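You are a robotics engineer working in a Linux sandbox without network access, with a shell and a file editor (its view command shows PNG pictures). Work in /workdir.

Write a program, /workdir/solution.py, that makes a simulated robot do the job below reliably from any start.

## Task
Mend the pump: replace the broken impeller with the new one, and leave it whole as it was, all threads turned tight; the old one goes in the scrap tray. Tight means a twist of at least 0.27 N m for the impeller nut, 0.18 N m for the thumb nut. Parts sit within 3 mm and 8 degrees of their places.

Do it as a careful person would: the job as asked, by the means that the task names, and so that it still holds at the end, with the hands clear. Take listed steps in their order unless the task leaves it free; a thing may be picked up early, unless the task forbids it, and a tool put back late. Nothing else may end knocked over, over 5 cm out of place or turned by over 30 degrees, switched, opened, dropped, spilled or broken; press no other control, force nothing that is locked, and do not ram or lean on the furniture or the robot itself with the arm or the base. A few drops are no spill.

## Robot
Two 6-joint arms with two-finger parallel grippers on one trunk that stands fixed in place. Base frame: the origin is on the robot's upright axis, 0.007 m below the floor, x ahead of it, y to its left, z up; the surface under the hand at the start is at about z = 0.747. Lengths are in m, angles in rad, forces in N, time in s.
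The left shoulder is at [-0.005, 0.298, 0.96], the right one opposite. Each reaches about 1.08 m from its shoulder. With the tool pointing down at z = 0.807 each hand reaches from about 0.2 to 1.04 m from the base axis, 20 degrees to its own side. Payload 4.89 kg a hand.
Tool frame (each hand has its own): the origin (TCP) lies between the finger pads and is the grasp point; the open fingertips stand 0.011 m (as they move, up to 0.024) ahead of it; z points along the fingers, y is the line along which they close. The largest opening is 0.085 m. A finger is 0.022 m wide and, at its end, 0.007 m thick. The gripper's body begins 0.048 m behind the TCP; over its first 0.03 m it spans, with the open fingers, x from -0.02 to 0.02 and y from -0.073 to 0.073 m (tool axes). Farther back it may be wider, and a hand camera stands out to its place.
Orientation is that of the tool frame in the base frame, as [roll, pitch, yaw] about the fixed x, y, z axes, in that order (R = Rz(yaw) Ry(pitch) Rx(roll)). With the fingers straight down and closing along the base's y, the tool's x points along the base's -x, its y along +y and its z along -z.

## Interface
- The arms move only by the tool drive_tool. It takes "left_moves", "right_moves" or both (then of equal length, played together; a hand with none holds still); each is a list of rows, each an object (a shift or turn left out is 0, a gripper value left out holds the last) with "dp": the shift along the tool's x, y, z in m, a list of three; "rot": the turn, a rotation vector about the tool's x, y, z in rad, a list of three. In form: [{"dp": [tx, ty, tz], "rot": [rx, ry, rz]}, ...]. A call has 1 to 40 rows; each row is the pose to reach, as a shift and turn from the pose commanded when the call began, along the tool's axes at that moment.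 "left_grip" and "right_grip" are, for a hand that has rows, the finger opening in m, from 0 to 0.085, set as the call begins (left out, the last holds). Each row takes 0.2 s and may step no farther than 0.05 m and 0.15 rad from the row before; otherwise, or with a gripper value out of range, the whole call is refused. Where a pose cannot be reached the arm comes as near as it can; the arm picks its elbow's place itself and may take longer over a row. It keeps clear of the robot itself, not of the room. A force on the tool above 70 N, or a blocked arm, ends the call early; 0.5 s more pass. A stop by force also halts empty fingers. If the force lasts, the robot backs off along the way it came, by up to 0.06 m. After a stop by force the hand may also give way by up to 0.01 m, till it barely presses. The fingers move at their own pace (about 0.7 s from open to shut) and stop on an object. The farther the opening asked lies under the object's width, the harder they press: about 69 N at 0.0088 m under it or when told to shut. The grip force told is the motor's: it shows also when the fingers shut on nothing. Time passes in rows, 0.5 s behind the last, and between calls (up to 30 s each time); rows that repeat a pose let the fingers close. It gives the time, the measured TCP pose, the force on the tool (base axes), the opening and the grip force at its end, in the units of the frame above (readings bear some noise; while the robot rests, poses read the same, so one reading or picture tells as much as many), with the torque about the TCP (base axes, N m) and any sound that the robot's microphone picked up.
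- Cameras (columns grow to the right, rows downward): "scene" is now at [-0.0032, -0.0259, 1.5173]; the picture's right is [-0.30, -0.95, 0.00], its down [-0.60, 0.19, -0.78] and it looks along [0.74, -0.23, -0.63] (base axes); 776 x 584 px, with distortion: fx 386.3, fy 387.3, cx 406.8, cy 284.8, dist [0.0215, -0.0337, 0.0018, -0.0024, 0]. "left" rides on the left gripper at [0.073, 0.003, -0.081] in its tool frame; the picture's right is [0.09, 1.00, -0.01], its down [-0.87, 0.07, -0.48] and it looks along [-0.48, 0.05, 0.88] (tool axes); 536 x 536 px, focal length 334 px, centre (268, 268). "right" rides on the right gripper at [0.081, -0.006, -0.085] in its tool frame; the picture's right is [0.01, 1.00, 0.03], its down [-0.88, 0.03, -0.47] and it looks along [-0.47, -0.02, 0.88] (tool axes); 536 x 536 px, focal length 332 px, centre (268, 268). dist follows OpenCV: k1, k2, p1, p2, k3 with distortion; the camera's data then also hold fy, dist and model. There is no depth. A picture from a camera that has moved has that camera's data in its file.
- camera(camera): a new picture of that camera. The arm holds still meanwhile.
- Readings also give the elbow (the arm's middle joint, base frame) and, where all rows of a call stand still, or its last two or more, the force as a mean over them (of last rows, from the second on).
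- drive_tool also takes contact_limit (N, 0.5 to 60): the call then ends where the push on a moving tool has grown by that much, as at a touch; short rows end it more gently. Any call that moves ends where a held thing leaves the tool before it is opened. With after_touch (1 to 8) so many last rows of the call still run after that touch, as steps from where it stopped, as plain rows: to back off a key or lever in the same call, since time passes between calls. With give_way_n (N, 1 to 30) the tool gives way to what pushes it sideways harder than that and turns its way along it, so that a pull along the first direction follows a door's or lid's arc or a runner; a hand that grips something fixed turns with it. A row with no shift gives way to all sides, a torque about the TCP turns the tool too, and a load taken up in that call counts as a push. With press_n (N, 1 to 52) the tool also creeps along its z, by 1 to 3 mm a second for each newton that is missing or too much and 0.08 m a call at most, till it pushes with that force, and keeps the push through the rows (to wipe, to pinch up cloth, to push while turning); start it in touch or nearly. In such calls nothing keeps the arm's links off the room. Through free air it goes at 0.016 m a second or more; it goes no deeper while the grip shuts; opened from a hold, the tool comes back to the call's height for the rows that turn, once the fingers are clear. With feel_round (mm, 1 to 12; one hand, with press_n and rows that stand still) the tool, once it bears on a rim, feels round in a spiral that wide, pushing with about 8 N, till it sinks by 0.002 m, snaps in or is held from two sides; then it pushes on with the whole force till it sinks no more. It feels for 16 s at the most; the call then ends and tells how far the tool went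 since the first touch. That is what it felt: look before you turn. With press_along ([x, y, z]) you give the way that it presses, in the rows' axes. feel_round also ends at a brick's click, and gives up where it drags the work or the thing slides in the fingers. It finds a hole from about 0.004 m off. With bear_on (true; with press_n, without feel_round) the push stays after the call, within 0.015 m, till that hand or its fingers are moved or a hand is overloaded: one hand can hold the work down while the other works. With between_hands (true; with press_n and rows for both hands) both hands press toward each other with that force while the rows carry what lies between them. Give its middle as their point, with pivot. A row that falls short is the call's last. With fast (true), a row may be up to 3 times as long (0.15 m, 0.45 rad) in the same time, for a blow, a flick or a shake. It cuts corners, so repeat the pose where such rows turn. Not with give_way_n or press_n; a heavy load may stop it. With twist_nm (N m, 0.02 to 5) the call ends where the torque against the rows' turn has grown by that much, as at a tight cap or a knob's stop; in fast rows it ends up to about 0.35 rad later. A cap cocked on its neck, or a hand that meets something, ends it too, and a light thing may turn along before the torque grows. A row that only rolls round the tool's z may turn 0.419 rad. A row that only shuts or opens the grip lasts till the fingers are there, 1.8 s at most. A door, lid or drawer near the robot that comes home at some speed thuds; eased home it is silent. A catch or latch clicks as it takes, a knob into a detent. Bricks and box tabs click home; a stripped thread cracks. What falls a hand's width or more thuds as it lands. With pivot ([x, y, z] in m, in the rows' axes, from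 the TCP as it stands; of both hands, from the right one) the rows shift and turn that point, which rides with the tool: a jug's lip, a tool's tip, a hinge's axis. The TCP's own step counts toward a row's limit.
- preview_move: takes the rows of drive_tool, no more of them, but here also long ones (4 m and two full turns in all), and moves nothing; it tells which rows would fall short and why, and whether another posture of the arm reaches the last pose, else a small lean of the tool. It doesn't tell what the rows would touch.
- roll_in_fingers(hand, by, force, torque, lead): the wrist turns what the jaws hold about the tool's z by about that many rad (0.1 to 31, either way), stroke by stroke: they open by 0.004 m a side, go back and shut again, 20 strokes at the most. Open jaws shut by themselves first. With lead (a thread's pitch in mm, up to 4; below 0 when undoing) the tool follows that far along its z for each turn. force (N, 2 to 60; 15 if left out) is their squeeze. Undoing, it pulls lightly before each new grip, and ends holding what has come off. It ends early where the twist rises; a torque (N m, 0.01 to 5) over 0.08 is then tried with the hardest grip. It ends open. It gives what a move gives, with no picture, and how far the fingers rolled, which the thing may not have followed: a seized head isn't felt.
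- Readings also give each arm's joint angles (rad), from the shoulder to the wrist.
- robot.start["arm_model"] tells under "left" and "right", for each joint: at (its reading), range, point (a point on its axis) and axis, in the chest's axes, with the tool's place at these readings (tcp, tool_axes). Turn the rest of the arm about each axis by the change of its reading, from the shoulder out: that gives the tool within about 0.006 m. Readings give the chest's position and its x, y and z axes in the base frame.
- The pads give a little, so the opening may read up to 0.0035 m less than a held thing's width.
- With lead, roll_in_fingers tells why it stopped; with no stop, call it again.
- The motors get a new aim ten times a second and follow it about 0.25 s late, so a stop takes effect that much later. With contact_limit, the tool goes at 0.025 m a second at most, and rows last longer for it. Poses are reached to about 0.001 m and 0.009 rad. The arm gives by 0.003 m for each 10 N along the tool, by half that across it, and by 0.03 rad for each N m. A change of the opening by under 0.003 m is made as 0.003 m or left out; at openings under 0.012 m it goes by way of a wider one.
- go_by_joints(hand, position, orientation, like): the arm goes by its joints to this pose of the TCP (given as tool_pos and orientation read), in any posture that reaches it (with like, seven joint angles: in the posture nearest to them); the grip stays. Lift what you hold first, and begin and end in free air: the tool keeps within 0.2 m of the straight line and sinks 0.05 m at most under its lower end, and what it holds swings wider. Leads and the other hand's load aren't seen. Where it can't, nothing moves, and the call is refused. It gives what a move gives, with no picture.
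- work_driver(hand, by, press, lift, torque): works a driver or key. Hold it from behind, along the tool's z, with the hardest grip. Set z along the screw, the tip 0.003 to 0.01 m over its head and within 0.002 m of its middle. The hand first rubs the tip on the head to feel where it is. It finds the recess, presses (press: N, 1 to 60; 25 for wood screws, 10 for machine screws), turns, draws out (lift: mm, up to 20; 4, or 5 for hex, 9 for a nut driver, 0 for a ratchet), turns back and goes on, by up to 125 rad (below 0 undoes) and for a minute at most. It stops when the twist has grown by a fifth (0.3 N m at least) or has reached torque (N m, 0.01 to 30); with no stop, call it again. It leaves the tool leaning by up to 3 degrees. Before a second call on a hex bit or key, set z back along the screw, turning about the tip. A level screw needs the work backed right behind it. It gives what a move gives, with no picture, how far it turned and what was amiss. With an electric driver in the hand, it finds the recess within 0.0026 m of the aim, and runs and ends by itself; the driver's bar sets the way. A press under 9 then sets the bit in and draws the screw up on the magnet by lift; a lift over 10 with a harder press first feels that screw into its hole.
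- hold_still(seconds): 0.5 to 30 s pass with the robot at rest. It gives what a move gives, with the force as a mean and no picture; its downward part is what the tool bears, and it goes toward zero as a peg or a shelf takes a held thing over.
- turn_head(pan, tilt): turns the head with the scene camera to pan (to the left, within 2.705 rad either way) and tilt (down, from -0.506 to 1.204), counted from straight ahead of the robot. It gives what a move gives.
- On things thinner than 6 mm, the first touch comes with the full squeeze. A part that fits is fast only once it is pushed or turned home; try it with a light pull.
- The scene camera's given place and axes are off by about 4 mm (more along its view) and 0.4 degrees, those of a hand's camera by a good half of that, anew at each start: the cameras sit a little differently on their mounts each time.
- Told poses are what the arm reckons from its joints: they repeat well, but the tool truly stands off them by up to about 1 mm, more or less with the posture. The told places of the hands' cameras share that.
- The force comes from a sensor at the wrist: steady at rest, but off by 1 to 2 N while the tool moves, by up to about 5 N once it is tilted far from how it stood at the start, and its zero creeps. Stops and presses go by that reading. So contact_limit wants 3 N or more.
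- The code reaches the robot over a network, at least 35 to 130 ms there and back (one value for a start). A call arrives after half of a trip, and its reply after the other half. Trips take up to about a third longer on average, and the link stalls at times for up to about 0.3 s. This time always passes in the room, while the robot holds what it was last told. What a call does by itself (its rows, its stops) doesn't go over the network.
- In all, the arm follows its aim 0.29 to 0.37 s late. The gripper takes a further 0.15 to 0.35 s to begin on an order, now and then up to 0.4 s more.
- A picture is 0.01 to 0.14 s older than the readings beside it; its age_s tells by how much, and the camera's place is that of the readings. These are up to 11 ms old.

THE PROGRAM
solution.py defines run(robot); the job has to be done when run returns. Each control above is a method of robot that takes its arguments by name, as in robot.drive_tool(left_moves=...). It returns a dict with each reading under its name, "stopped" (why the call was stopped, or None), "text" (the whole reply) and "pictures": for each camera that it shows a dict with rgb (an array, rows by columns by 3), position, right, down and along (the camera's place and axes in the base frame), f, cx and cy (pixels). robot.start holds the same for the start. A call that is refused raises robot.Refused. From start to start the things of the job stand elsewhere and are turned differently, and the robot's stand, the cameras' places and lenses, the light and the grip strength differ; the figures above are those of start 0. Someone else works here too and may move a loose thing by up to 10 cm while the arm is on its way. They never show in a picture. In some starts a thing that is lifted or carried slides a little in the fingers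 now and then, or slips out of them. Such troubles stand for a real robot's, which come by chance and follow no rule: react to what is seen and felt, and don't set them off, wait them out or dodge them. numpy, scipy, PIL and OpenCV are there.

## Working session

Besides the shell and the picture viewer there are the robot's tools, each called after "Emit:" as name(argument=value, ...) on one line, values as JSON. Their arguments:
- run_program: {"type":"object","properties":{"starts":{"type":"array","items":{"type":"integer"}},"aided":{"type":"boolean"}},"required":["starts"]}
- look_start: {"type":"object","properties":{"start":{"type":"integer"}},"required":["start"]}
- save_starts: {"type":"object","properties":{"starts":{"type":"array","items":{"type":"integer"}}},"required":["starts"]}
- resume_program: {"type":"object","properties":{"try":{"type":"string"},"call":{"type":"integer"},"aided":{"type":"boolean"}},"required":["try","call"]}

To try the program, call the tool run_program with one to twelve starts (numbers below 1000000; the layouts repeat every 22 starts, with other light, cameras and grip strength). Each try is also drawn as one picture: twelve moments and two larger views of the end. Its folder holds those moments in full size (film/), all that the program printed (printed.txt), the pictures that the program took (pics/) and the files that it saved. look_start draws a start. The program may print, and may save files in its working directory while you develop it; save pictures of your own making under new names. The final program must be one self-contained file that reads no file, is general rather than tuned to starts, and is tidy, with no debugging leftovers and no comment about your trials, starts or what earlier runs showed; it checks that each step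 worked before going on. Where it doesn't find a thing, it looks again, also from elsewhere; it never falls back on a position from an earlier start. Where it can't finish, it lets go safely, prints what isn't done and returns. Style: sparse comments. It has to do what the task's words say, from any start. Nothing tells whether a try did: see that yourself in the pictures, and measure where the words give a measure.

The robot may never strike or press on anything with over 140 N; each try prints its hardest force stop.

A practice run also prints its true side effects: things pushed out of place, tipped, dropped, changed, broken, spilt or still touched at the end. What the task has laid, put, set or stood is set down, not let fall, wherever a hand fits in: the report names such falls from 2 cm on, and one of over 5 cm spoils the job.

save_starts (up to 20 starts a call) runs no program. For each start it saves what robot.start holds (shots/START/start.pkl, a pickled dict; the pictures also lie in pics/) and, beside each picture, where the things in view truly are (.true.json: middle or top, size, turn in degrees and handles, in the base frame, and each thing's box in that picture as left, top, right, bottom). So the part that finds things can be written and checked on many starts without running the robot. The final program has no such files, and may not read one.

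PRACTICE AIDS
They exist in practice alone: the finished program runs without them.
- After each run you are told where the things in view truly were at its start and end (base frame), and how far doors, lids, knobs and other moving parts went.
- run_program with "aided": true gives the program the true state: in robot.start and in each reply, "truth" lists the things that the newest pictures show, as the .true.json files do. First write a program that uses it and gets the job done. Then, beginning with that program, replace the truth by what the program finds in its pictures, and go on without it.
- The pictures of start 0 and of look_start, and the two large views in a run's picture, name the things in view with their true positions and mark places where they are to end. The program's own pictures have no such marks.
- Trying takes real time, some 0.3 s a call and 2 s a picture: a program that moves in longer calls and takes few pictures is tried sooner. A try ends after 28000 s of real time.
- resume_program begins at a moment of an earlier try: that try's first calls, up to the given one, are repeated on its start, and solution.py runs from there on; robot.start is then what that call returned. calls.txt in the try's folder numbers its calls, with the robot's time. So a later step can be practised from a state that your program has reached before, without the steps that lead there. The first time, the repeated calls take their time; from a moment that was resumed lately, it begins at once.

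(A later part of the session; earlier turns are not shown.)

```bash
cd /workdir && cat src/c_vision.py src/d_parts.py
```

```text
class View:
    """A picture with its camera; a hand's picture also knows where the fingers are."""

    def __init__(self, picture, fix=np.zeros(6), tool=None, gap=0.085):
        self.rgb = cv2.GaussianBlur(picture['rgb'].astype(np.float32), (0, 0), 0.7)
        self.told = camera_pose(picture)
        self.focal = np.array([picture['f'], picture.get('fy', picture['f'])])
        self.centre = np.array([picture['cx'], picture['cy']]) - 0.5
        self.dist = np.array(picture.get('dist', np.zeros(5)), float)
        self.tool, self.gap = tool, gap
        self.blockers = []
        self.correct(fix)
        light = cv2.GaussianBlur(self.rgb.mean(2), (0, 0), 2)[..., None] + 20
        self.slope = [cv2.Sobel(self.rgb, cv2.CV_32F, *d) / (8 * light) for d in ((1, 0), (0, 1))]
        r, g, b = np.moveaxis(np.log(self.rgb + 6), -1, 0)
        rough = cv2.GaussianBlur(np.hypot(norm(self.slope[0]), norm(self.slope[1])), (0, 0), 2.5 if tool else 1)
        self.tones = np.dstack([(r + g + b) / 3, r - g, g - b, rough])
        self.tones -= self.table_tone()

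    def correct(self, fix):
        self.pos = self.told.pos + self.told.rot @ fix[:3]
        self.rot = self.told.rot @ turned(fix[3:])

    def table_tone(self):
        h, w = self.rgb.shape[:2]
        part = np.s_[:int(0.6 * h)] if self.tool else np.s_[int(0.45 * h):int(0.65 * h), w // 3:2 * w // 3]
        tones = self.tones[part].reshape(-1, 4)
        tones = tones[tones[:, 3] <= np.median(tones[:, 3])]
        return np.median(tones[tones[:, 0] >= np.median(tones[:, 0])], axis=0)

    def project(self, points):
        q = (points - self.pos) @ self.rot
        xy = q[..., :2] / np.maximum(q[..., 2:], 1e-3)
        if self.dist.any():
            k1, k2, p1, p2, k3 = self.dist
            x, y = xy[..., 0], xy[..., 1]
            r2 = np.minimum(x * x + y * y, 2.0)
            k = 1 + r2 * (k1 + r2 * (k2 + r2 * k3))
            xy = np.stack([x * k + 2 * p1 * x * y + p2 * (r2 + 2 * x * x),
                           y * k + 2 * p2 * x * y + p1 * (r2 + 2 * y * y)], -1)
        return xy * self.focal + self.centre

    def on_plane(self, pixels, z):
        xy = (np.reshape(pixels, (-1, 1, 2)) - self.centre) / self.focal
        xy = cv2.undistortPoints(xy, np.eye(3), self.dist)[:, 0]
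        rays = np.c_[xy, np.ones(len(xy))] @ self.rot.T
        return self.pos + rays * (z - self.pos[2]) / np.minimum(rays[:, 2:], -1e-3)

    def sample(self, image, pixels):
        flat = pixels.reshape(-1, 2).astype(np.float32)
        rows = np.resize(flat, (len(flat) // 1024 + 1, 1024, 2))
        values = cv2.remap(image, rows, None, cv2.INTER_LINEAR, borderMode=cv2.BORDER_CONSTANT)
        return values.reshape(len(rows) * 1024, -1)[:len(flat)].reshape(pixels.shape[:-1] + image.shape[2:])

    def shows(self, points, bodies=()):
        pixels = self.project(points)
        seen = ((pixels > 4) & (pixels < np.array(self.rgb.shape[1::-1]) - 5)).all(-1)
        for shape, pose in list(bodies) + self.blockers:
            seen &= ~shape.hides(pose.local(points), pose.local(self.pos))
        if self.tool:
            eye, local = self.tool.local(self.pos), self.tool.local(points)
            for low, high in finger_boxes(self.gap):
                a, b = (low - local) / (eye - local + 1e-12), (high - local) / (eye - local + 1e-12)
                seen &= np.maximum(np.minimum(a, b).max(-1), 0) > np.minimum(np.maximum(a, b).min(-1), 1)
        return seen

    def edges(self, shape, pose):
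        """The visible edge points of a shape, in its own frame, with their normals in the picture."""
        points, tangents = shape.outline(pose.local(self.pos))
        seen = self.shows(pose.world(points), [(shape, pose)])
        points, tangents = points[seen], tangents[seen]
        along = self.project(pose.world(points + 1e-4 * tangents)) - self.project(pose.world(points))
        return points, unit(along[:, ::-1] * [1, -1])

    def edge_score(self, pixels, normals):
        gx, gy = (self.sample(g, pixels) for g in self.slope)
        across = norm(gx * normals[..., :1] + gy * normals[..., 1:])
        along = norm(gx * normals[..., 1:] - gy * normals[..., :1])
        return np.maximum(across - along, 0) / (across + 0.06)

    def nearest_edges(self, pixels, normals, reach):
        """How far along each normal the picture's edge lies, and how clear it is."""
        steps = np.arange(-reach - 1, reach + 1.01, 0.5)
        line = pixels[:, None] + steps[:, None] * normals[:, None]
        side = (normals[:, ::-1] * [1, -1])[:, None]
        colours = sum(self.sample(self.rgb, line + k * side) for k in (-1, 0, 1)) / 3
        slope = norm(colours[:, 2:] - colours[:, :-2]) / (colours.mean((1, 2))[:, None] + 20)
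        before, mid, after = slope[:, :-2], slope[:, 1:-1], slope[:, 2:]
        steps = steps[2:-2]
        merit = ((mid >= before) & (mid > after)) * mid / (mid + 0.1)
        best = np.arange(len(mid)), (merit * np.exp(-(steps / reach) ** 2)).argmax(1)
        offset = steps[best[1]] + 0.25 * ((after - before) / np.maximum(2 * mid - before - after, 1e-6))[best]
        return np.clip(offset, -reach, reach), np.clip((merit[best] - 0.17) / 0.25, 0, 1)

    def tint(self, points):
        """Brightness, redness, yellowness and roughness at these places, against the table's."""
        return self.sample(self.tones, self.project(points))


def camera_pose(picture):
    u, _, vt = np.linalg.svd(np.array([picture['right'], picture['down'], picture['along']], float).T)
    return Pose(np.array(picture['position'], float), u @ vt)


def tip_length(gap):
    return float(np.interp(gap, [0, 0.01, 0.02, 0.026, 0.04, 0.06, 0.085],
                           [0.024, 0.0244, 0.0243, 0.0239, 0.0226, 0.0191, 0.0113]))


def finger_boxes(gap):
    tip, half = tip_length(gap), gap / 2
    boxes = [([-0.04, -0.075, -0.07], [0.022, 0.075, -0.046])]
    for wide, inner, outer, end in ((0.0125, -0.001, 0.009, 0.001), (0.0125, 0.0, 0.016, -0.008),
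                                    (0.021, -0.002, 0.04, -0.034)):
        boxes.append(([-wide, half + inner, -0.05], [wide, half + outer, tip + end]))
        boxes.append(([-wide, -half - outer, -0.05], [wide, -half - inner, tip + end]))
    return np.array(boxes)


def match(view, shape, pose, reach):
    points, normals = view.edges(shape, pose)
    if len(points) < 12:
        return np.zeros((0, 3)), np.zeros((0, 2)), np.zeros((0, 2)), np.zeros(0)
    pixels = view.project(pose.world(points))
    offset, weight = view.nearest_edges(pixels, normals, reach)
    return points, normals, pixels + offset[:, None] * normals, weight


def misfit(view, pose, matched):
    points, normals, found, _ = matched
    return ((view.project(pose.world(points)) - found) * normals).sum(1)


def quality(view, shape, pose):
    """The share of a shape's visible outline that the picture bears out."""
    matched = match(view, shape, pose, 3)
    return float((matched[3] * (np.abs(misfit(view, pose, matched)) < 1.2)).sum() / max(len(matched[3]), 25))


def support(view, shape, pose):
    points, normals = view.edges(shape, pose)
    return view.edge_score(view.project(pose.world(points)), normals).mean() if len(points) >= 12 else 0.0


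def refine(view, shape, pose, free, reaches=(4, 3, 2.5, 2)):
    """Fit a pose to the picture's edges; each row of free is a shift and turn that may change."""
    for reach in reaches:
        matched = match(view, shape, pose, reach)
        if matched[3].sum() < 8:
            break
        pose = pose.moved(least_squares(
            lambda x: np.r_[matched[3] * misfit(view, pose.moved(x @ free), matched), 0.1 * x],
            np.zeros(len(free)), loss='cauchy', f_scale=0.2 * reach, max_nfev=12).x @ free)
    return pose


def supports(view, shape, pose, shifts, count):
    """The support for a pose under each of many shifts, from about so many points of the outline."""
    points, normals = view.edges(shape, pose)
    if len(points) < 12:
        return np.zeros(len(shifts))
    some = np.s_[::1 + len(points) // count]
    return view.edge_score(view.project(pose.world(points[some]) + shifts[:, None]), normals[some]).mean(1)


def search(view, shape, pose, reach, yaws=(0.0,)):
    """The level shift and turn of a pose that puts most of the outline on edges."""
    pixel = norm(pose.pos + UP * shape.top - view.pos) / view.focal[0]
    shifts = grid(reach, max(1.5 * pixel, reach / 60)).reshape(-1, 3)
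    scores = np.array([supports(view, shape, pose.turned(yaw), shifts, 160) for yaw in yaws])
    turn, shift = np.unravel_index(scores.argmax(), scores.shape)
    return pose.moved([*shifts[shift], 0, 0, yaws[turn]]) if scores.any() else pose


def track(view, shape, pose, reach=5 * MM, yaws=None):
    """Find an upright shape near a pose; with yaws, its turn too."""
    pose = search(view, shape, pose, reach, (0.0,) if yaws is None else yaws)
    pose = refine(view, shape, pose, FREEDOMS[[0, 1] if yaws is None else [0, 1, 5]])
    return pose, quality(view, shape, pose)


def fit_jointly(views, shape, guesses, model, count):
    """Fit one pose to several pictures; model(x) gives the pose and further residuals."""
    x = np.zeros(count)
    for reach in (3, 3, 2.5, 2):
        matches = [match(view, shape, guess, reach) for view, guess in zip(views, guesses)]

        def residuals(x):
            pose, priors = model(x)
            return np.concatenate([m[3] * misfit(view, pose, m) for view, m in zip(views, matches)] + [priors])

        x = least_squares(residuals, x, loss='soft_l1', f_scale=0.15 * reach, max_nfev=25).x
        guesses = [model(x)[0]] * len(views)
    return x


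def fit_pose(views, shape, guesses, free):
    first = guesses[0]
    pose = first.moved(fit_jointly(views, shape, guesses, lambda x: (first.moved(x @ free), 0.1 * x), len(free)) @ free)
    return pose, np.mean([quality(view, shape, pose) for view in views])


def tumbled(views, shape, middle, scale):
    """Fits of a round shape that may lie any way up near a point."""
    reach = 0.002 + 0.3 * shape.widest[1]
    across = grid(reach, reach / 5).reshape(-1, 1, 3) @ views[0].rot.T
    shifts = (across + np.linspace(-0.008, 0.008, 5)[:, None] * unit(middle - views[0].pos)).reshape(-1, 3)
    trials = []
    for tilt in np.radians(np.arange(0, 181, 15)):
        for axis in ring(int(22 * np.sin(tilt)) + 1):
            rot = turned(tilt * axis)
            pose = Pose(middle - scale * rot @ shape.middle, rot, scale)
            scores = sum(supports(view, shape, pose, shifts, 80) for view in views)
            trials.append((scores.max(), pose.moved([*shifts[scores.argmax()], 0, 0, 0])))
    chosen = []
    for _, pose in sorted(trials, key=lambda trial: -trial[0]):
        if len(chosen) < 6 and all(pose.rot[:, 2] @ other.rot[:, 2] < 0.85 for other in chosen):
            chosen.append(pose)
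    return [fit_pose(views, shape, [search(view, shape, pose, 1.5 * MM) for view in views], FREEDOMS) for pose in chosen]


class Kind(namedtuple('Kind', 'name shape blob colour grip depth pitch torque', defaults=(0,) * 4)):
    """colour: ranges of brightness, redness, yellowness and roughness; grip: the width of what the fingers take;
    depth: how far the fingertips go below the top."""

    def likeness(self, tint):
        low, high = np.array(self.colour, float).T[:, :tint.shape[-1]]
        inside = np.minimum((tint - low) / (0.5 * abs(low) + 0.03), (high - tint) / (0.5 * abs(high) + 0.03))
        return np.clip(inside + 0.5, 0, 1).prod(-1)

    def grasp(self, pose, rot):
        """Where a tool that is turned like this takes the part, and the part's width there."""
        _, radius, foot, top = self.shape.widest
        width, height = (self.grip, self.shape.top - self.depth / 2) if pose.tilt < 1.8 else (2 * radius, (foot + top) / 2)
        ahead, width = rot[:, 2], width * pose.scale
        sink = self.depth * pose.scale / 2 + 0.003 * np.sin(pose.tilt) - 0.01 * norm(ahead[:2])
        tips = pose.world(height * UP) + at(-0.014 * ahead[2] * ahead, -sink)
        return tips - tip_length(width) * ahead, width


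STUD = 62.5
ANY = (-9, 9)
EARS = [[(x, side * y, 111) for x, y in edge] for side in (-1, 1) for edge in
        (((-12.4, 58), (-12.4, 70)), ((-6, 76.3), (6, 76.3)), ((12.4, 58), (12.4, 70)))]
BODY = Shape([(0, 56.5, 101.9, 111), (0, 38.4, 112, 116.2), (0, 10.9, 116.2, 122.3), (0, 3.8, 122.3, 159),
              (STUD, 2.85, 111.3, 148.3), (-STUD, 2.85, 111.3, 148.3)], [(0, 47.35, 112)], EARS)
WHEEL = Shape([(0, 28.3, 0, 2.3), (0, 9.9, 2.3, 22)], [(0, 4.4, 22), (0, 4.4, 0)])
HUB = Shape([(0, 9.9, -3, 0)])
LID = Shape([(0, 46.3, 0, 23.6), (0, 21, 31.2, 53.4), (STUD, 9.9, 0, 26.3), (-STUD, 9.9, 0, 26.3)],
            [(0, 17.05, 53.4), (STUD, 5.05, 26.3), (-STUD, 5.05, 26.3)])
THUMB = Kind('thumb nut', Shape([(0, 8.1, 0, 5.5), (0, 12.2, 5.5, 18)], [(0, 3.2, 18), (0, 3.2, 0)]), 0.013,
             [ANY, (0.48, 9), (-0.5, 0.9), ANY], 0.0255, 0.009, 1.0 * MM, 0.18)
BRASS = Kind('impeller nut', Shape([(0, 8.1, 0, 3.6), (0, 12.25, 3.6, 12)], [(0, 4.2, 12), (0, 4.2, 0)]), 0.013,
             [ANY, (0.05, 0.85), (0.35, 9), ANY], 0.025, 0.009, 1.25 * MM, 0.27)
WASHER = Kind('washer', Shape([(0, 12.7, 0, 3.1)], [(0, 4.9, 3.1), (0, 4.9, 0)]), 0.013,
              [ANY, (0.01, 0.34), (-0.3, 0.3), (0.03, 9)], 0.0255, 0.005)
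OLD = Kind('broken impeller', WHEEL, 0.028, [(-9, -0.45), (0.24, 0.9), (-0.2, 0.9), ANY], 0.02, 0.008)
NEW = Kind('new impeller', WHEEL, 0.028, [(-1.7, 9), (0.01, 0.28), (-0.25, 0.25), (0.03, 9)], 0.02, 0.008)
COVER = Kind('cover', LID, 0.048, [(-9, -0.65), (0.02, 0.32), (-0.25, 0.22), ANY], 0.042, 0.016)
TRAY = Kind('scrap tray', None, 0.055, [ANY, (0.0, 0.75), (0.48, 9), ANY])


def blurred(image, sigma):
    return cv2.GaussianBlur(image.astype(np.float32), (0, 0), sigma, borderType=cv2.BORDER_CONSTANT)


class Plan:
    """A picture laid onto a level plane, with its colours taken against the bare table nearby."""

    def __init__(self, view, z):
        reach, self.step = (0.3, 2 * MM) if view.tool else (0.75, 3 * MM)
        self.cells = view.on_plane(view.centre, z)[0] + grid(reach, self.step)
        self.seen = view.shows(self.cells)
        tint = self.tint = view.tint(self.cells)
        for limits in ([0.8, 0.2, 0.2, 0.06], [0.6, 0.1, 0.12, 0.03]):
            self.bare = self.seen & (np.abs(self.tint) < limits).all(-1)
            wide = 0.04 / self.step
            self.tint = tint - blurred(tint * self.bare[..., None], wide) / (blurred(self.bare, wide)[..., None] + 0.01)

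    def spots(self, kind, count=8):
        """Likely places of a kind of thing, as (score, place), the best first."""
        like = kind.likeness(self.tint) * self.seen
        size = kind.blob / self.step
        around = blurred(self.bare, 2 * size + 0.01 / self.step) / (blurred(self.seen, 2 * size + 0.01 / self.step) + 0.01)
        score = (blurred(like, 0.6 * size) - 1.2 * blurred(like, 1.8 * size)) * (around + 0.1)
        peaks = (score == cv2.dilate(score, np.ones((2 * int(size) + 1,) * 2))) & (score > 0.02)
        return sorted(zip(score[peaks], self.cells[peaks]), key=lambda spot: -spot[0])[:count]


def colour_match(view, kind, pose):
    """How well the part's widest face shows its colour."""
    _, radius, foot, top = kind.shape.widest
    points = pose.world(0.72 * radius * ring(24) + np.interp(pose.tilt, [0, np.pi], [top, foot]) * UP)
    points = points[view.shows(points)]
    return float(kind.likeness(view.tint(points)[:, :3]).mean()) if len(points) else 0.0


def pumps_seen(view, table):
    """Poses of whatever shows as two red nuts with a dark cover between them, the likeliest first."""
    found = []
    for (one, a), (other, b) in combinations(Plan(view, table + 0.146).spots(THUMB), 2):
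        middle, line = (a + b) / 2, (a - b) * np.sign(a[1] - b[1] + 1e-9)
        if 0.095 < norm(line) < 0.15 and np.median(view.tint(middle + 0.025 * ring(12))[:, 0]) < -0.5:
            found.append((min(one, other), Pose(at(middle, table), spin(heading(line) - np.pi / 2), 0.96)))
    return [pose for _, pose in sorted(found, key=lambda pair: -pair[0])]


def pump_turn(views, shape, poses):
    """The turn of these poses of the pump that fits its ears and its blue outlet best."""
    def ears(turn):
        scores = []
        for view, pose in zip(views, poses):
            pose = pose.turned(turn)
            points, normals = view.edges(shape, pose)
            outer = norm(points[:, :2]) > 0.058
            scores += list(view.edge_score(view.project(pose.world(points[outer])), normals[outer]))
        return sum(scores) / max(len(scores), 40)

    def outlet(turn):
        spots = [pose.turned(turn).world([0.074, 0, 0.103] + 0.004 * ring(6)) for pose in poses]
        blue = [-tint[1] - tint[2] for view, spot in zip(views, spots) for tint in view.tint(spot)[view.shows(spot)]]
        return sum(np.maximum(blue, 0)) / max(len(blue), 3)

    best = max(np.radians(np.arange(-90, 90, 1.5)), key=ears)
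    return best + np.pi * (outlet(best + np.pi) > outlet(best) + 0.11)


def tray_seen(view, table):
    """The middle of the scrap tray, if enough of it shows."""
    plan = Plan(view, table + 0.018)
    for _, place in plan.spots(TRAY, 3):
        yellow = (TRAY.likeness(plan.tint) * plan.seen > 0.5) & (norm(plan.cells - place) < 0.14)
        _, patches, sizes, _ = cv2.connectedComponentsWithStats(
            cv2.morphologyEx(yellow.astype(np.uint8), cv2.MORPH_OPEN, np.ones((3, 3))))
        cells = plan.cells[(patches > 0) & (sizes[patches, cv2.CC_STAT_AREA] * plan.step ** 2 > 0.0012)]
        if len(cells):
            middle, sides, _ = cv2.minAreaRect(cells[:, :2].astype(np.float32))
            if 0.085 < min(sides) < 0.15 and 0.115 < max(sides) < 0.185:
                return at(middle, table)
    return None


def calibrate(views, shape, pose):
    """The error of a hand camera's mounting and the pose of a shape of known size, from pictures all round it."""
    def sightings(depth):
        for view in views:
            view.correct(np.array([0, 0, depth, 0, 0, 0]))
        return depth, *zip(*[track(view, shape, pose, 0.014, np.radians([-3, 0, 3])) for view in views])

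    def fix(x):
        return x[:6] * np.repeat([MM, 0.002], 3) + [0, 0, depth, 0, 0, 0]

    def model(x):
        for view in views:
            view.correct(fix(x))
        return pose.moved(x[6:] @ FREEDOMS[[0, 1, 5]]), 0.5 * x[:6]

    depth, guesses, _ = max(map(sightings, np.arange(-15, 16, 3) * MM), key=lambda seen: sum(seen[2]))
    model(np.zeros(9))
    x = fit_jointly(views, shape, guesses, model, 9)
    return fix(x), model(x)[0]
```

```bash
cd /workdir && cat src/e_hand.py
```

```text
ROLL_LIMIT = 2.9


class Hand:
    """One arm. Rows count from the commanded pose, which is kept here as aim."""

    def __init__(self, robot, side, readings):
        self.robot, self.side, self.readings = robot, side, readings
        model = readings['arm_model'][side]
        self.shoulder = np.add(readings['chest position'], model['point'][0])
        self.aim = self.pose
        self.sense = np.sign(self.aim.rot[:, 2] @ model['axis'][-1])
        self.fix = np.zeros(6)
        self.load = self.held = None
        self.parked, self.idle = False, 0.0

    def read(self, name):
        return np.array(self.readings[f'{self.side}_{name}'], float)

    @property
    def pose(self):
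        return Pose(self.read('tool_pos'), Rotation.from_euler('xyz', self.read('orientation')).as_matrix())

    @property
    def roll(self):
        return self.sense * self.read('joint angles')[-1]

    @property
    def gap(self):
        return float(self.read('finger_gap'))

    @property
    def twist(self):
        """The torque about the upright, less what the sensor reads with empty fingers."""
        return self.read('ft_torque')[2] - self.idle

    @property
    def holding(self):
        return self.read('grasp_force') > 4 and self.gap > 2 * MM

    def strain(self, pos, rot=facing(0)):
        """How far a pose lies beyond the arm's easy reach."""
        return norm(pos - 0.24 * rot[:, 2] - self.shoulder) - 0.89

    def within_reach(self, pos, rot):
        return pos - 1.1 * max(self.strain(pos, rot) - 0.012, 0) * unit(at(pos - self.shoulder, 0))

    def roll_at(self, pos, rot):
        swing = heading(pos - self.shoulder) - heading(self.aim.pos - self.shoulder)
        return wrap(self.roll + swing - Pose(pos, rot).yaw + self.aim.yaw), swing

    def view(self):
        view = View(self.robot.camera(camera=self.side)['pictures'][self.side], self.fix, self.pose, self.gap)
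        if self.load:
            view.blockers = [(self.load.kind.shape, view.tool.carrying(self.held))]
        keep(view, self)  #DBG
        return view

    def rest(self):
        self.readings.update(self.robot.hold_still(seconds=0.5))

    def drive(self, places, turns, grip=None, **options):
        options[f'{self.side}_moves'] = [{'dp': self.aim.local(place).tolist(), 'rot': turn.tolist()}
                                         for place, turn in zip(places, turns)]
        if grip is not None:
            options[f'{self.side}_grip'] = float(np.clip(grip, 0, 0.085))
        self.readings.update(self.robot.drive_tool(**options))
        stopped = self.readings['stopped']
        if stopped or 'press_n' in options:
            way = unit(places[-1] - self.aim.pos) if stopped and norm(turns[-1]) < 0.03 else UP
            on_line = self.aim.pos + way * (way @ (self.pose.pos - self.aim.pos))
            self.aim = Pose(on_line if norm(on_line - self.pose.pos) < 2 * MM else self.pose.pos,
                            self.aim.rot if norm(turns[-1]) < 0.03 else self.pose.rot)
        else:
            self.aim = Pose(places[-1], self.aim.rot @ turned(turns[-1]))
        self.parked = False
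        trace(self, options)  #DBG
        if not stopped and not self.holding:
            self.idle += 0.3 * self.twist
        if self.load and (stopped or not self.holding):
            self.check_load()
        return stopped

    def check_load(self):
        if not self.holding or 'left the tool' in self.readings['text']:
            self.rest()
            if not self.holding:
                part, self.load = self.load, None
                part.pose, part.dropped = self.pose.carrying(self.held), True
                raise Trouble(f'the {part.kind.name} slipped out of the fingers')

    def resync(self):
        """In free air the measured pose shows where the commanded one has drifted to."""
        error = np.r_[self.pose.pos - self.aim.pos, rotvec(self.pose.rot @ self.aim.rot.T)]
        self.aim = self.aim.moved(error * (0.5 if norm(error[:3]) < 3 * MM and norm(error[3:]) < 0.03 else 1))

    def go(self, pos, rot=None, step=0.04, **options):
        """Move through free air; true if a touch ended it."""
        rot = self.aim.rot if rot is None else rot
        for _ in range(6):
            start = self.aim
            roll, swing = self.roll_at(pos, rot)
            turn = self.roll + swing - roll
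            tilt = rotvec(start.rot.T @ spin(-turn) @ rot)
            count = int(max(norm(pos - start.pos) / step, (abs(turn) + norm(tilt)) / 0.14)) + 1
            shares = np.arange(1, min(count, 40 if abs(turn) < 2.5 else 20) + 1) / count
            stopped = self.drive([start.pos + t * (pos - start.pos) for t in shares],
                                 [rotvec(start.rot.T @ spin(t * turn) @ start.rot @ turned(t * tilt)) for t in shares],
                                 **options)
            if stopped and 'left the tool' not in stopped:
                if 'contact_limit' in options:
                    return True
                raise Trouble(f'the {self.side} arm was stopped')
            if not stopped and shares[-1] == 1:
                self.resync()
                if norm(self.pose.pos - pos) < 0.012 and norm(rotvec(self.pose.rot.T @ rot)) < 0.1:
                    return False
                break
        raise Trouble(f'the {self.side} arm fell short')

    def settle(self, pos, rot):
        for _ in range(3):
            if norm((self.pose.pos - pos)[:2]) > 0.35 * MM:
                self.go(pos, rot)

    def work(self, pos, roll=0.0, step=0.004, pace=0.41, **options):
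        """Shift and roll round the tool's axis (clockwise from above), also under load."""
        count = min(int(max(norm(pos - self.aim.pos) / step, abs(roll) / pace)) + 1, 40)
        shares = np.arange(1, count + 1)[:, None] / count
        return self.drive(self.aim.pos + shares * (pos - self.aim.pos), shares * roll * UP, **options)

    def roll_to(self, roll, pos=None):
        if abs(roll - self.roll) > 0.02 or pos is not None:
            self.work(self.aim.pos if pos is None else pos, roll - self.roll)
            self.resync()

    def grip(self, gap):
        self.work(self.aim.pos, grip=gap)

    def release(self, gap):
        self.load = None
        for _ in range(3):
            self.grip(gap)
            if not self.holding:
                break

    def lower(self, depth, step=1.2 * MM):
        """Go down gently; true if something was met."""
        return self.go(self.aim.pos - depth * UP, step=step, contact_limit=3)

    def park(self):
        if not self.parked:
            rest = self.shoulder + [0.39, 0.18 * np.sign(self.shoulder[1]), 0.09]
            if self.aim.pos[2] < rest[2] - 0.085:
                self.go(at(self.aim.pos, rest[2] - 0.08))
            self.go(rest, facing(0))
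            self.parked = True
```

```bash
cd /workdir && sed -n 1,400p src/f_job.py
```

```text
PUMP_TOP = 0.1654
HOVER = 0.06
LEANS = np.arange(-8, 5) * 0.125
PROBES = np.r_[np.zeros((1, 3)), 0.8 * ring(3), -0.8 * ring(3), np.zeros((1, 3)), 1.6 * ring(8)] * MM
# Balls (x, y, z, radius in the tool frame) that enclose the gripper and its camera.
GRIPPER = np.array([[0, 0.035, -0.02, 0.02], [0, -0.035, -0.02, 0.02], [0, 0.045, -0.055, 0.028],
                    [0, -0.045, -0.055, 0.028], [0, 0, -0.09, 0.042], [0, 0, -0.13, 0.045], [0, 0, -0.18, 0.05],
                    [0.08, 0, -0.095, 0.035]])
# Upright cylinders (x, y, radius, height in the pump's frame) round its body, ears, outlet and plug.
HOUSING = (0, 0, 0.06, 0.111), (0, 0.063, 0.015, 0.111), (0, -0.063, 0.015, 0.111), (0.065, 0, 0.022, 0.11), (-0.06, 0.035, 0.018, 0.06)


class Part:
    def __init__(self, kind, y, z, mounted=True):
        self.kind, self.seat, self.mounted = kind, np.array([0, y, z]) * MM, mounted
        self.peg = np.array([0, y, 148.3 if y else 159]) * MM
        self.pose = None
        self.dropped = False


class Bench:
    """What is known of the table and the things on it, and the ways to look at them."""

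    def __init__(self, robot):
        self.robot = robot
        readings = dict(robot.start)
        self.hands = [Hand(robot, side, readings) for side in ('left', 'right')]
        self.head = readings['head pan, tilt']
        self.table = 0.745
        self.hand = self.pump = self.tray = None
        self.thumbs = [Part(THUMB, y, 138.3) for y in (STUD, -STUD)]
        self.cover, self.nut, self.washer = Part(COVER, 0, 112), Part(BRASS, 0, 147.4), Part(WASHER, 0, 144.3)
        self.old, self.new = Part(OLD, 0, 122.3), Part(NEW, 0, 122.3, mounted=False)
        self.parts = self.thumbs + [self.cover, self.nut, self.washer, self.old, self.new]

    def pump_shape(self, without=None):
        shape = BODY
        for part in self.parts[:3] if self.cover.mounted and without is not self.cover else self.parts:
            if part.mounted and part is not without:
                shape = shape.plus(part.kind.shape, part.seat)
        return shape

    def loose(self, without=None):
        return [part for part in self.parts if part.pose and not part.mounted and part is not without]

    def obstacles(self, without=None):
        """Upright cylinders (x, y, radius, foot, top) round the known things."""
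        things = [[*self.pump.world([x, y, 0])[:2], r, self.table, self.pump.world(h * UP)[2]] for x, y, r, h in HOUSING]
        things += list(self.pump_shape(without).bounds(self.pump))
        things += [row for part in self.loose(without) for row in part.kind.shape.bounds(part.pose)]
        if self.tray is not None and without is not self.old:
            things.append([*self.tray[:2], 0.08, self.table, self.table + 0.028])
        return np.array(things)

    def room(self, tool, things, gap=None):
        """How far the gripper keeps from the table and these things; with a gap, its pads count too."""
        balls = GRIPPER if gap is None else np.r_[GRIPPER, [
            [x, side * (gap / 2 + 0.004), tip_length(gap) - back, 0.0]
            for x in (-0.007, 0, 0.007) for side in (-1, 1) for back in (0.004, 0.014)]]
        places = tool.world(balls[:, :3])
        beside = np.maximum(norm(places[:, None, :2] - things[:, :2]) - things[:, 2], 0)
        above = np.maximum(places[:, None, 2] - things[:, 4], 0)
        return min((np.hypot(beside, above).min(1) - balls[:, 3]).min(),
                   (places[:len(GRIPPER), 2] - GRIPPER[:, 3]).min() - self.table)

    def hardship(self, hand, tool, things, gap=None):
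        """A cost for want of reach or room, and for leaning over the unknown far side of the table."""
        beyond = tool.world([0, 0, -0.2])[0] - max(tool.pos[0], self.pump.pos[0])
        return (20 * max(hand.strain(tool.pos, tool.rot), 0) + 20 * max(beyond, 0) + 0.04 * abs(tool.yaw)
                + (40 if gap is None else 300) * max(0.008 - self.room(tool, things, gap), 0))

    def posture(self, hand, places, part=None, leans=np.arange(7) * 0.1):
        """The turn of the tool, as upright as may be, with reach and room at these places."""
        def cost(turn):
            return abs(turn[1]) + sum(self.hardship(hand, Pose(place, facing(*turn)), things) for place in places)

        things = self.obstacles(part)
        return facing(*min(product(np.arange(-10, 11) * 0.2, leans), key=cost))

    def travel(self, hand, pos, rot, grip=None):
        for other in self.hands:
            if other is not hand:
                other.park()
        start = hand.aim
        if norm((pos - start.pos)[:2]) > 0.02 or norm(rotvec(start.rot.T @ rot)) > 0.3:
            berth = 0.185 + 0.15 * max(norm(rot[:2, 2]), norm(start.rot[:2, 2]))
            near = norm(np.linspace(start.pos, pos, 30)[:, :2] - self.pump.pos[:2]).min() < berth
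            hang = max(hand.held.pos[2], 0.024) if hand.load else 0.024
            height = self.table + (PUMP_TOP * self.pump.scale if near else 0.055) + hang + 0.014
            if start.pos[2] < height - 2 * MM:
                hand.go(at(start.pos, height))
            if pos[2] < height - 2 * MM:
                hand.go(at(pos, height), rot, grip=grip)
        hand.go(pos, rot, grip=grip)

    def look_at(self, hand, point, distance=HOVER, part=None, grip=None):
        rot, things = self.posture(hand, [point + distance / 2 * UP], part), self.obstacles()
        pos = hand.within_reach(point - distance * rot[:, 2], rot)
        while self.room(Pose(pos, rot), things, grip or hand.gap) < 0.008:
            pos = hand.within_reach(pos + 0.01 * UP, rot)
        self.travel(hand, pos, rot, grip)
        return hand.view()

    def look_twice(self, hand, point, distance, part):
        """Two pictures of a point, a hand's width apart."""
        first = self.look_at(hand, point, distance, part, part.kind.grip + 0.03)
        things, rot = self.obstacles(), hand.aim.rot
        places = [hand.within_reach(hand.aim.pos + side * rot[:, 1] + rise * UP, rot)
                  for rise in (0.02, 0.06) for side in (-0.05, 0.05)] + [hand.aim.pos + 0.05 * UP]
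        hand.go(max(places, key=lambda place: min(self.room(Pose(place, rot), things, hand.gap), 0.008)))
        views = [first, hand.view()]
        for view in views:
            view.blockers = [(self.pump_shape(part).plus(MOTOR, np.zeros(3)), self.pump)]
        return views

    def scene_views(self, as_is=True):
        """Pictures from the head: as it is, then with the arms out of the way and the head turned."""
        for pan in [None] * as_is + [0, -0.3, 0.3]:
            if pan is not None:
                for hand in self.hands:
                    hand.park()
                self.robot.turn_head(pan=self.head[0] + pan, tilt=self.head[1])
            view = View(self.robot.camera(camera='scene')['pictures']['scene'])
            keep(view)  #DBG
            yield view

    def free_spot(self, part, hand, taker=None):
        """A bare place on the table near the pump, for a hand to put a part and a taker to fetch it."""
        radius, taker = part.kind.shape.radius, taker or hand
        for view in self.scene_views():
            plan = Plan(view, self.table)
            _, patches = cv2.connectedComponents(cv2.erode(plan.bare.astype(np.uint8), None))
            away = norm(plan.cells - self.pump.pos)
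            table = patches == np.bincount(patches[away < 0.25], minlength=2)[1:].argmax() + 1
            table = cv2.morphologyEx(table.astype(np.uint8), cv2.MORPH_CLOSE, np.ones((5, 5)))
            rim = cv2.distanceTransform(table, cv2.DIST_L2, 3) * plan.step - radius
            near = (rim > 0.012) & (away > radius + 0.15) & (away < 0.45)
            cells, things = plan.cells[near], self.obstacles(part)
            space = (norm(cells[:, None, :2] - things[:, :2]) - things[:, 2]).min(1) - radius
            good = ((space > 0.02) & (hand.strain(cells + 0.22 * UP) < -0.01)
                    & (cells[:, 0] > hand.shoulder[0] + 0.33) & (cells[:, 0] < self.pump.pos[0]))
            cost = (norm(cells - self.pump.pos + [0.21, 0, 0]) + 10 * np.maximum(0.05 - space, 0)
                    + 30 * np.maximum(0.025 - rim[near], 0) + 30 * np.maximum(taker.strain(cells + 0.22 * UP) + 0.02, 0))
            if taker is hand:
                cost += 1.5 * np.maximum((cells[:, 1] - self.pump.pos[1]) * -np.sign(hand.shoulder[1]), 0)
            if good.any():
                return cells[good][cost[good].argmin()]
        raise Trouble('there is no free place on the table')

    def height_on_seat(self, views, part):
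        """How far above its seat a part shows on the pump, or None if it is not there."""
        shape, seat = part.kind.shape, self.pump.carrying(Pose(part.seat))
        for view in views:
            view.blockers = [(self.pump_shape(part), self.pump)]
        trials = [seat.moved([0, 0, rise, 0, 0, 0]) for rise in np.arange(-2, 11 if part.kind.pitch else 4.1, 0.5) * MM]
        scores = [sum(support(view, shape, trial) for view in views) for trial in trials]
        best = trials[np.argmax(scores)]
        clear = np.mean([quality(view, shape, best) for view in views])
        colour = np.mean([colour_match(view, part.kind, best) for view in views])
        if part.kind is WASHER and sum(support(view, shape, best) - support(view, HUB, seat) for view in views) < 0.2:
            clear = 0
        note('seat', part.kind.name, 'rise', (best.pos - seat.pos)[2] / MM, 'q', clear, 'col', colour, sum(support(view, shape, best) - support(view, HUB, seat) for view in views))  #DBG
        for view in views:
            view.blockers = []
        return (best.pos - seat.pos)[2] if clear > 0.38 and colour > 0.4 else None

    def inspect_pump(self, point, roll=np.pi / 2, height=HOVER, grip=None):
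        """Hover over a point of the pump and fix its pose from two opposite sides; ends at the given roll."""
        hand = self.hand
        for attempt in range(4):
            rolls = np.clip(roll - np.copysign(np.pi, roll), -ROLL_LIMIT, ROLL_LIMIT), roll
            pos = self.pump.world(point) + height * UP
            self.travel(hand, pos, facing(hand.roll_at(pos, facing(0))[0] - np.clip(rolls[0], -0.5, 0.5)), grip)
            views = []
            for turn in rolls:
                hand.roll_to(turn)
                views.append(hand.view())
            shape, before = self.pump_shape(), self.pump
            guesses = [track(view, shape, before, 0.012)[0] for view in views]
            turn = pump_turn(views, shape, guesses)
            guesses = [track(view, shape, guess.turned(turn), 2 * MM, [0])[0] for view, guess in zip(views, guesses)]
            pose, clear = fit_pose(views, shape, guesses, FREEDOMS[[0, 1, 5]])
            note('pump', pose.pos / MM, np.degrees(pose.yaw), 'moved', (pose.pos - before.pos) / MM, 'q', clear, [(g.pos - pose.pos)[:2] / MM for g in guesses])  #DBG
            if clear > 0.5:
                self.pump = pose
                if norm(pose.world(point) - before.world(point)) < 0.008:
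                    return views
            else:
                self.seek_pump(0.09 + 0.05 * attempt)
        raise Trouble('the pump does not show clearly')

    def seek_pump(self, distance):
        shape = self.pump_shape()
        view = self.look_at(self.hand, self.pump.world([0, 0, PUMP_TOP]), distance)
        pose = search(view, shape, self.pump, 0.12)
        pose = track(view, shape, pose, 4 * MM)[0]
        pose, clear = track(view, shape, pose.turned(pump_turn([view], shape, [pose])), 2 * MM, [0])
        note('seek', pose.pos / MM, clear)  #DBG
        if clear > 0.38:
            self.pump = pose

    def standing_fit(self, views, part, place):
        shape = part.kind.shape
        pose = Pose(at(place, self.table), spin(part.pose.yaw if part.pose else 0), self.pump.scale)
        pose = search(views[0], shape, pose, 0.008 + 0.3 * part.kind.blob)
        pose, _ = track(views[0], shape, pose, 2 * MM, np.radians(np.arange(-88, 90, 2)) if part.kind is COVER else None)
        return fit_pose(views, shape, [pose, search(views[1], shape, pose, 4 * MM)], FREEDOMS[[0, 1, 2, 5]])

    def spots_on_pump(self, views, kind):
        for _, place in Plan(views[0], self.table + 0.135).spots(kind):
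            ray = (place - views[0].pos) / (place - views[0].pos)[2]
            line = place + np.linspace(-0.03, 0.04, 29)[:, None] * ray
            like = kind.likeness(views[1].tint(line[:, None] + 0.7 * kind.blob * ring(12))[..., :3]).mean(1) ** 4
            if norm((place - self.pump.pos)[:2]) < 0.09 and like.max() > 0.03:
                yield like @ line / like.sum()

    def taken(self, point, part):
        """Whether a point lies within some other part."""
        others = [(other, self.pump.carrying(Pose(other.seat)) if other.mounted else other.pose) for other in self.parts]
        return any(other.kind.shape.contains(pose.local(point), MM) for other, pose in others if pose and other is not part)

    def spot_part(self, views, part, near):
        """The best sighting of a loose part, or None."""
        kind, shape = part.kind, part.kind.shape

        def merit(fit):
            pose, clear = fit
            colour = np.mean([colour_match(view, kind, pose) for view in views])
            sound = colour > 0.4 and shape.foot(pose)[2] > self.table - 0.014 and not self.taken(pose.world(shape.middle), part)
            return sound * clear - 0.05 * (pose.tilt > 0.2)

        spots = [place for _, place in Plan(views[0], self.table + shape.top / 2).spots(kind, 6) if not self.taken(place, part)]
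        fits = [self.standing_fit(views, part, place) for place in spots[:4] + [near]]
        if part.dropped or max(map(merit, fits)) < 0.65:
            high = [place for place in self.spots_on_pump(views, kind) if part.dropped and not self.taken(place, part)]
            fits += [fit for place in spots[:2] + high[:2] for fit in tumbled(views, shape, place, self.pump.scale)]
        pose, clear = best = max(fits, key=merit)
        note('  cand', kind.name, [(round(np.degrees(f[0].tilt)), round(100 * merit(f))) for f in sorted(fits, key=merit)[::-1][:6]], shape.foot(pose) / MM, pose.rot[:, 2])  #DBG
        if merit(best) < 0.55:
            return None
        if pose.tilt < 0.2 or kind is WASHER and pose.tilt > np.pi / 2:
            rot = spin(pose.yaw) if np.sin(pose.tilt) < 0.2 else pose.rot @ facing(0)
            pose = Pose(pose.world(shape.middle) - pose.scale * rot @ shape.middle, rot, pose.scale)
        lift, ray = shape.foot(pose)[2] - self.table, pose.pos - views[0].pos
        return pose._replace(pos=pose.pos - lift * ray / ray[2]) if lift < 0.014 else pose

    def places_to_look(self, part):
        if part.pose:
            if not part.dropped:
                yield at(part.pose.pos, self.table + part.kind.shape.top), HOVER
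            yield at(part.pose.pos, self.table), 0.22
        if part.dropped:
            yield self.pump.world(PUMP_TOP * UP), HOVER + 0.02
        for view in self.scene_views(as_is=False):
            for _, place in Plan(view, self.table + part.kind.shape.top / 2).spots(part.kind, 4):
                in_reach = min(hand.strain(place) for hand in self.hands) < 0.12
                if in_reach and norm((place - self.pump.pos)[:2]) < 0.6 and not self.taken(place, part):
                    yield place, 0.16 if place[0] < self.pump.pos[0] else 0.28
        for offset in 0.15 * ring(6):
            yield self.pump.pos + offset, 0.3

    def best_hand(self, places):
        return min(self.hands, key=lambda hand: (max(0, *(hand.strain(place) for place in places)), hand is not self.hand))

    def find(self, part, hand=None):
        """Find a loose part and end with a hand hovering near it; gives that hand."""
        for point, distance in self.places_to_look(part):
            for _ in range(4):
                eye = hand if hand and hand.strain(point) < 0.03 else self.best_hand([point + 0.03 * UP])
                pose = self.spot_part(self.look_twice(eye, point, distance, part), part, point)
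                if pose is None:
                    break
                part.pose = pose
                top = at(part.kind.shape.foot(pose), part.kind.shape.bounds(pose)[:, 4].max())
                if distance == HOVER and norm((top - point)[:2]) < 0.015:
                    part.dropped = False
                    return eye
                point, distance = top, HOVER
        raise Trouble(f'the {part.kind.name} is nowhere to be seen')

    def find_tray(self):
        for view in self.scene_views():
            tray = tray_seen(view, self.table)
            if tray is not None:
                self.tray = tray
                return
        raise Trouble('the scrap tray is nowhere to be seen')


class Job(Bench):
    def __init__(self, robot):
        super().__init__(robot)
        self.home, self.drawn = None, np.zeros(3)

    def steps(self):
        steps = [('find the pump', self.survey, ())]
        steps += [(f'take off the {part.kind.name}', self.remove, (part,)) for part in self.parts[:5]]
        steps.append(('put the broken impeller in the scrap tray', self.scrap, (self.old,)))
        steps += [(f'fit the {part.kind.name}', self.mount, (part,))
                  for part in (self.new, self.washer, self.nut, self.cover, *self.thumbs)]
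        return steps + [('leave the pump where it stood', self.put_back, ())]

    def touch(self, point, doubt):
        """The height of the surface at a point, felt with the fingertips."""
        hand = self.hand
        rot = self.posture(hand, [point + 0.04 * UP])
        tips = tip_length(0.024) * rot[:, 2] - 0.011 * norm(rot[:2, 2]) * UP
        self.travel(hand, point - tips + doubt * UP, rot, 0.024)
        hand.grip(0.024)
        if not hand.lower(2 * doubt, 1.6 * MM):
            raise Trouble('the fingertips met no surface')
        height = (hand.pose.pos + tips)[2]
        hand.go(hand.aim.pos + 0.02 * UP)
        note('touch', height / MM)  #DBG
        return height

    def pump_strain(self, hand, shift=0.0):
        return max(hand.strain(self.pump.world(part.seat) + shift + 0.07 * UP) for part in self.thumbs)

    def survey(self):
        for hand in self.hands:
            hand.park()
        self.pump = next((pose for view in self.scene_views() for pose in pumps_seen(view, self.table)), None)
        if self.pump is None:
            raise Trouble('the pump is nowhere to be seen')
        self.find_tray()
        hand = self.hand = min(self.hands, key=self.pump_strain)
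        self.table = self.touch(self.free_spot(self.new, hand), 0.028)
        for _ in range(4):
            seen = pumps_seen(self.look_at(hand, at(self.pump.pos, self.table + PUMP_TOP), 0.08, grip=0.06), self.table)
            if not seen:
                raise Trouble('the pump is not where it was seen')
            self.pump = track(hand.view(), self.pump_shape(), seen[0], 0.008, [0])[0]
            top = self.touch(self.pump.world([0, 0, PUMP_TOP]), 0.018)
            self.pump = self.pump._replace(scale=(top - self.table) / PUMP_TOP)
            note('scale', self.pump.scale, 'strain', self.pump_strain(hand))  #DBG
            if self.pump_strain(hand) < 0.008:
                return self.calibrate()
            self.draw_pump_near()
        raise Trouble('the pump stays out of reach')

    def calibrate(self):
        hand, shape, views = self.hand, self.pump_shape(), []
        self.travel(hand, self.pump.world([0, 0, PUMP_TOP]) + 0.05 * UP, facing(0), 0.085)
        for roll in np.array([3, 1, -1, -3]) * np.pi / 4:
            hand.roll_to(roll)
            views.append(hand.view())
        fix, pose = calibrate(views, shape, self.pump)
        clear = np.mean([quality(view, shape, pose) for view in views])
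        note('fix', fix / MM, pose.pos / MM, np.degrees(pose.yaw), 'q', clear)  #DBG
        if clear < 0.5:
            raise Trouble('the pump does not show clearly')
        if abs(pump_turn(views, shape, [pose] * 4)) > np.pi / 2:
            pose = pose.turned(np.pi)
        hand.fix, self.pump, self.home = fix, pose, pose._replace(pos=pose.pos - self.drawn)

    def draw_pump_near(self):
        shifts = [shift for shift in grid(0.25, 0.01).reshape(-1, 3) if self.pump_strain(self.hand, shift) < -0.01
                  and abs(shift[1]) <= -0.5 * shift[0]]
        if not shifts:
            raise Trouble('the pump is out of reach')
        shift = min(shifts, key=lambda shift: norm(shift) + 5 * max(0.19 - norm((self.pump.pos + shift - self.tray)[:2]), 0))
        self.drawn = self.drawn + self.carry_pump(shift)

    def carry_pump(self, shift, turn=0.0):
        """Lift the closed pump by its neck just clear of the table, and shift and turn it; gives the shift made."""
        hand, neck = self.hand, self.pump.world([0, 0, PUMP_TOP])
        rot = self.posture(hand, [neck + 0.04 * UP, neck + shift + 0.04 * UP])
        self.travel(hand, neck - 0.05 * rot[:, 2], rot, COVER.grip + 0.02)
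        self.pump = track(hand.view(), self.pump_shape(), self.pump, 0.01, [0])[0]
        self.clasp(hand, self.cover, self.pump.carrying(Pose(self.cover.seat)), rot)
        hand.grip(0)
        start, level = hand.aim.pos, hand.pose.pos[2]
        for rise in np.arange(6, 19, 2) * MM:
            hand.work(start + rise * UP, step=2 * MM)
            if hand.pose.pos[2] > level + 1.5 * MM:
                break
        if hand.holding:
            shares = np.linspace(0, 1, 25)[1:, None]
            hand.drive(hand.aim.pos + shares * shift, shares * turn * rot[2], contact_limit=25)
        if hand.holding:
            hand.work(at(hand.aim.pos, start[2]), step=1.5 * MM)
        shift = at(hand.aim.pos - start, 0)
        self.pump = self.pump.moved([*shift, 0, 0, turn])
        hand.release(COVER.grip + 0.016)
        hand.go(hand.aim.pos - 0.04 * rot[:, 2])
        return shift

    def put_back(self):
        for _ in range(5):
            shift, turn = self.home.pos - self.pump.pos, wrap(self.home.yaw - self.pump.yaw)
            if abs(turn) > 0.08:
                self.carry_pump(0 * shift, turn)
            elif norm(shift) > 0.005:
                self.carry_pump(shift)
            else:
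                return
            self.seek_pump(0.07)
```

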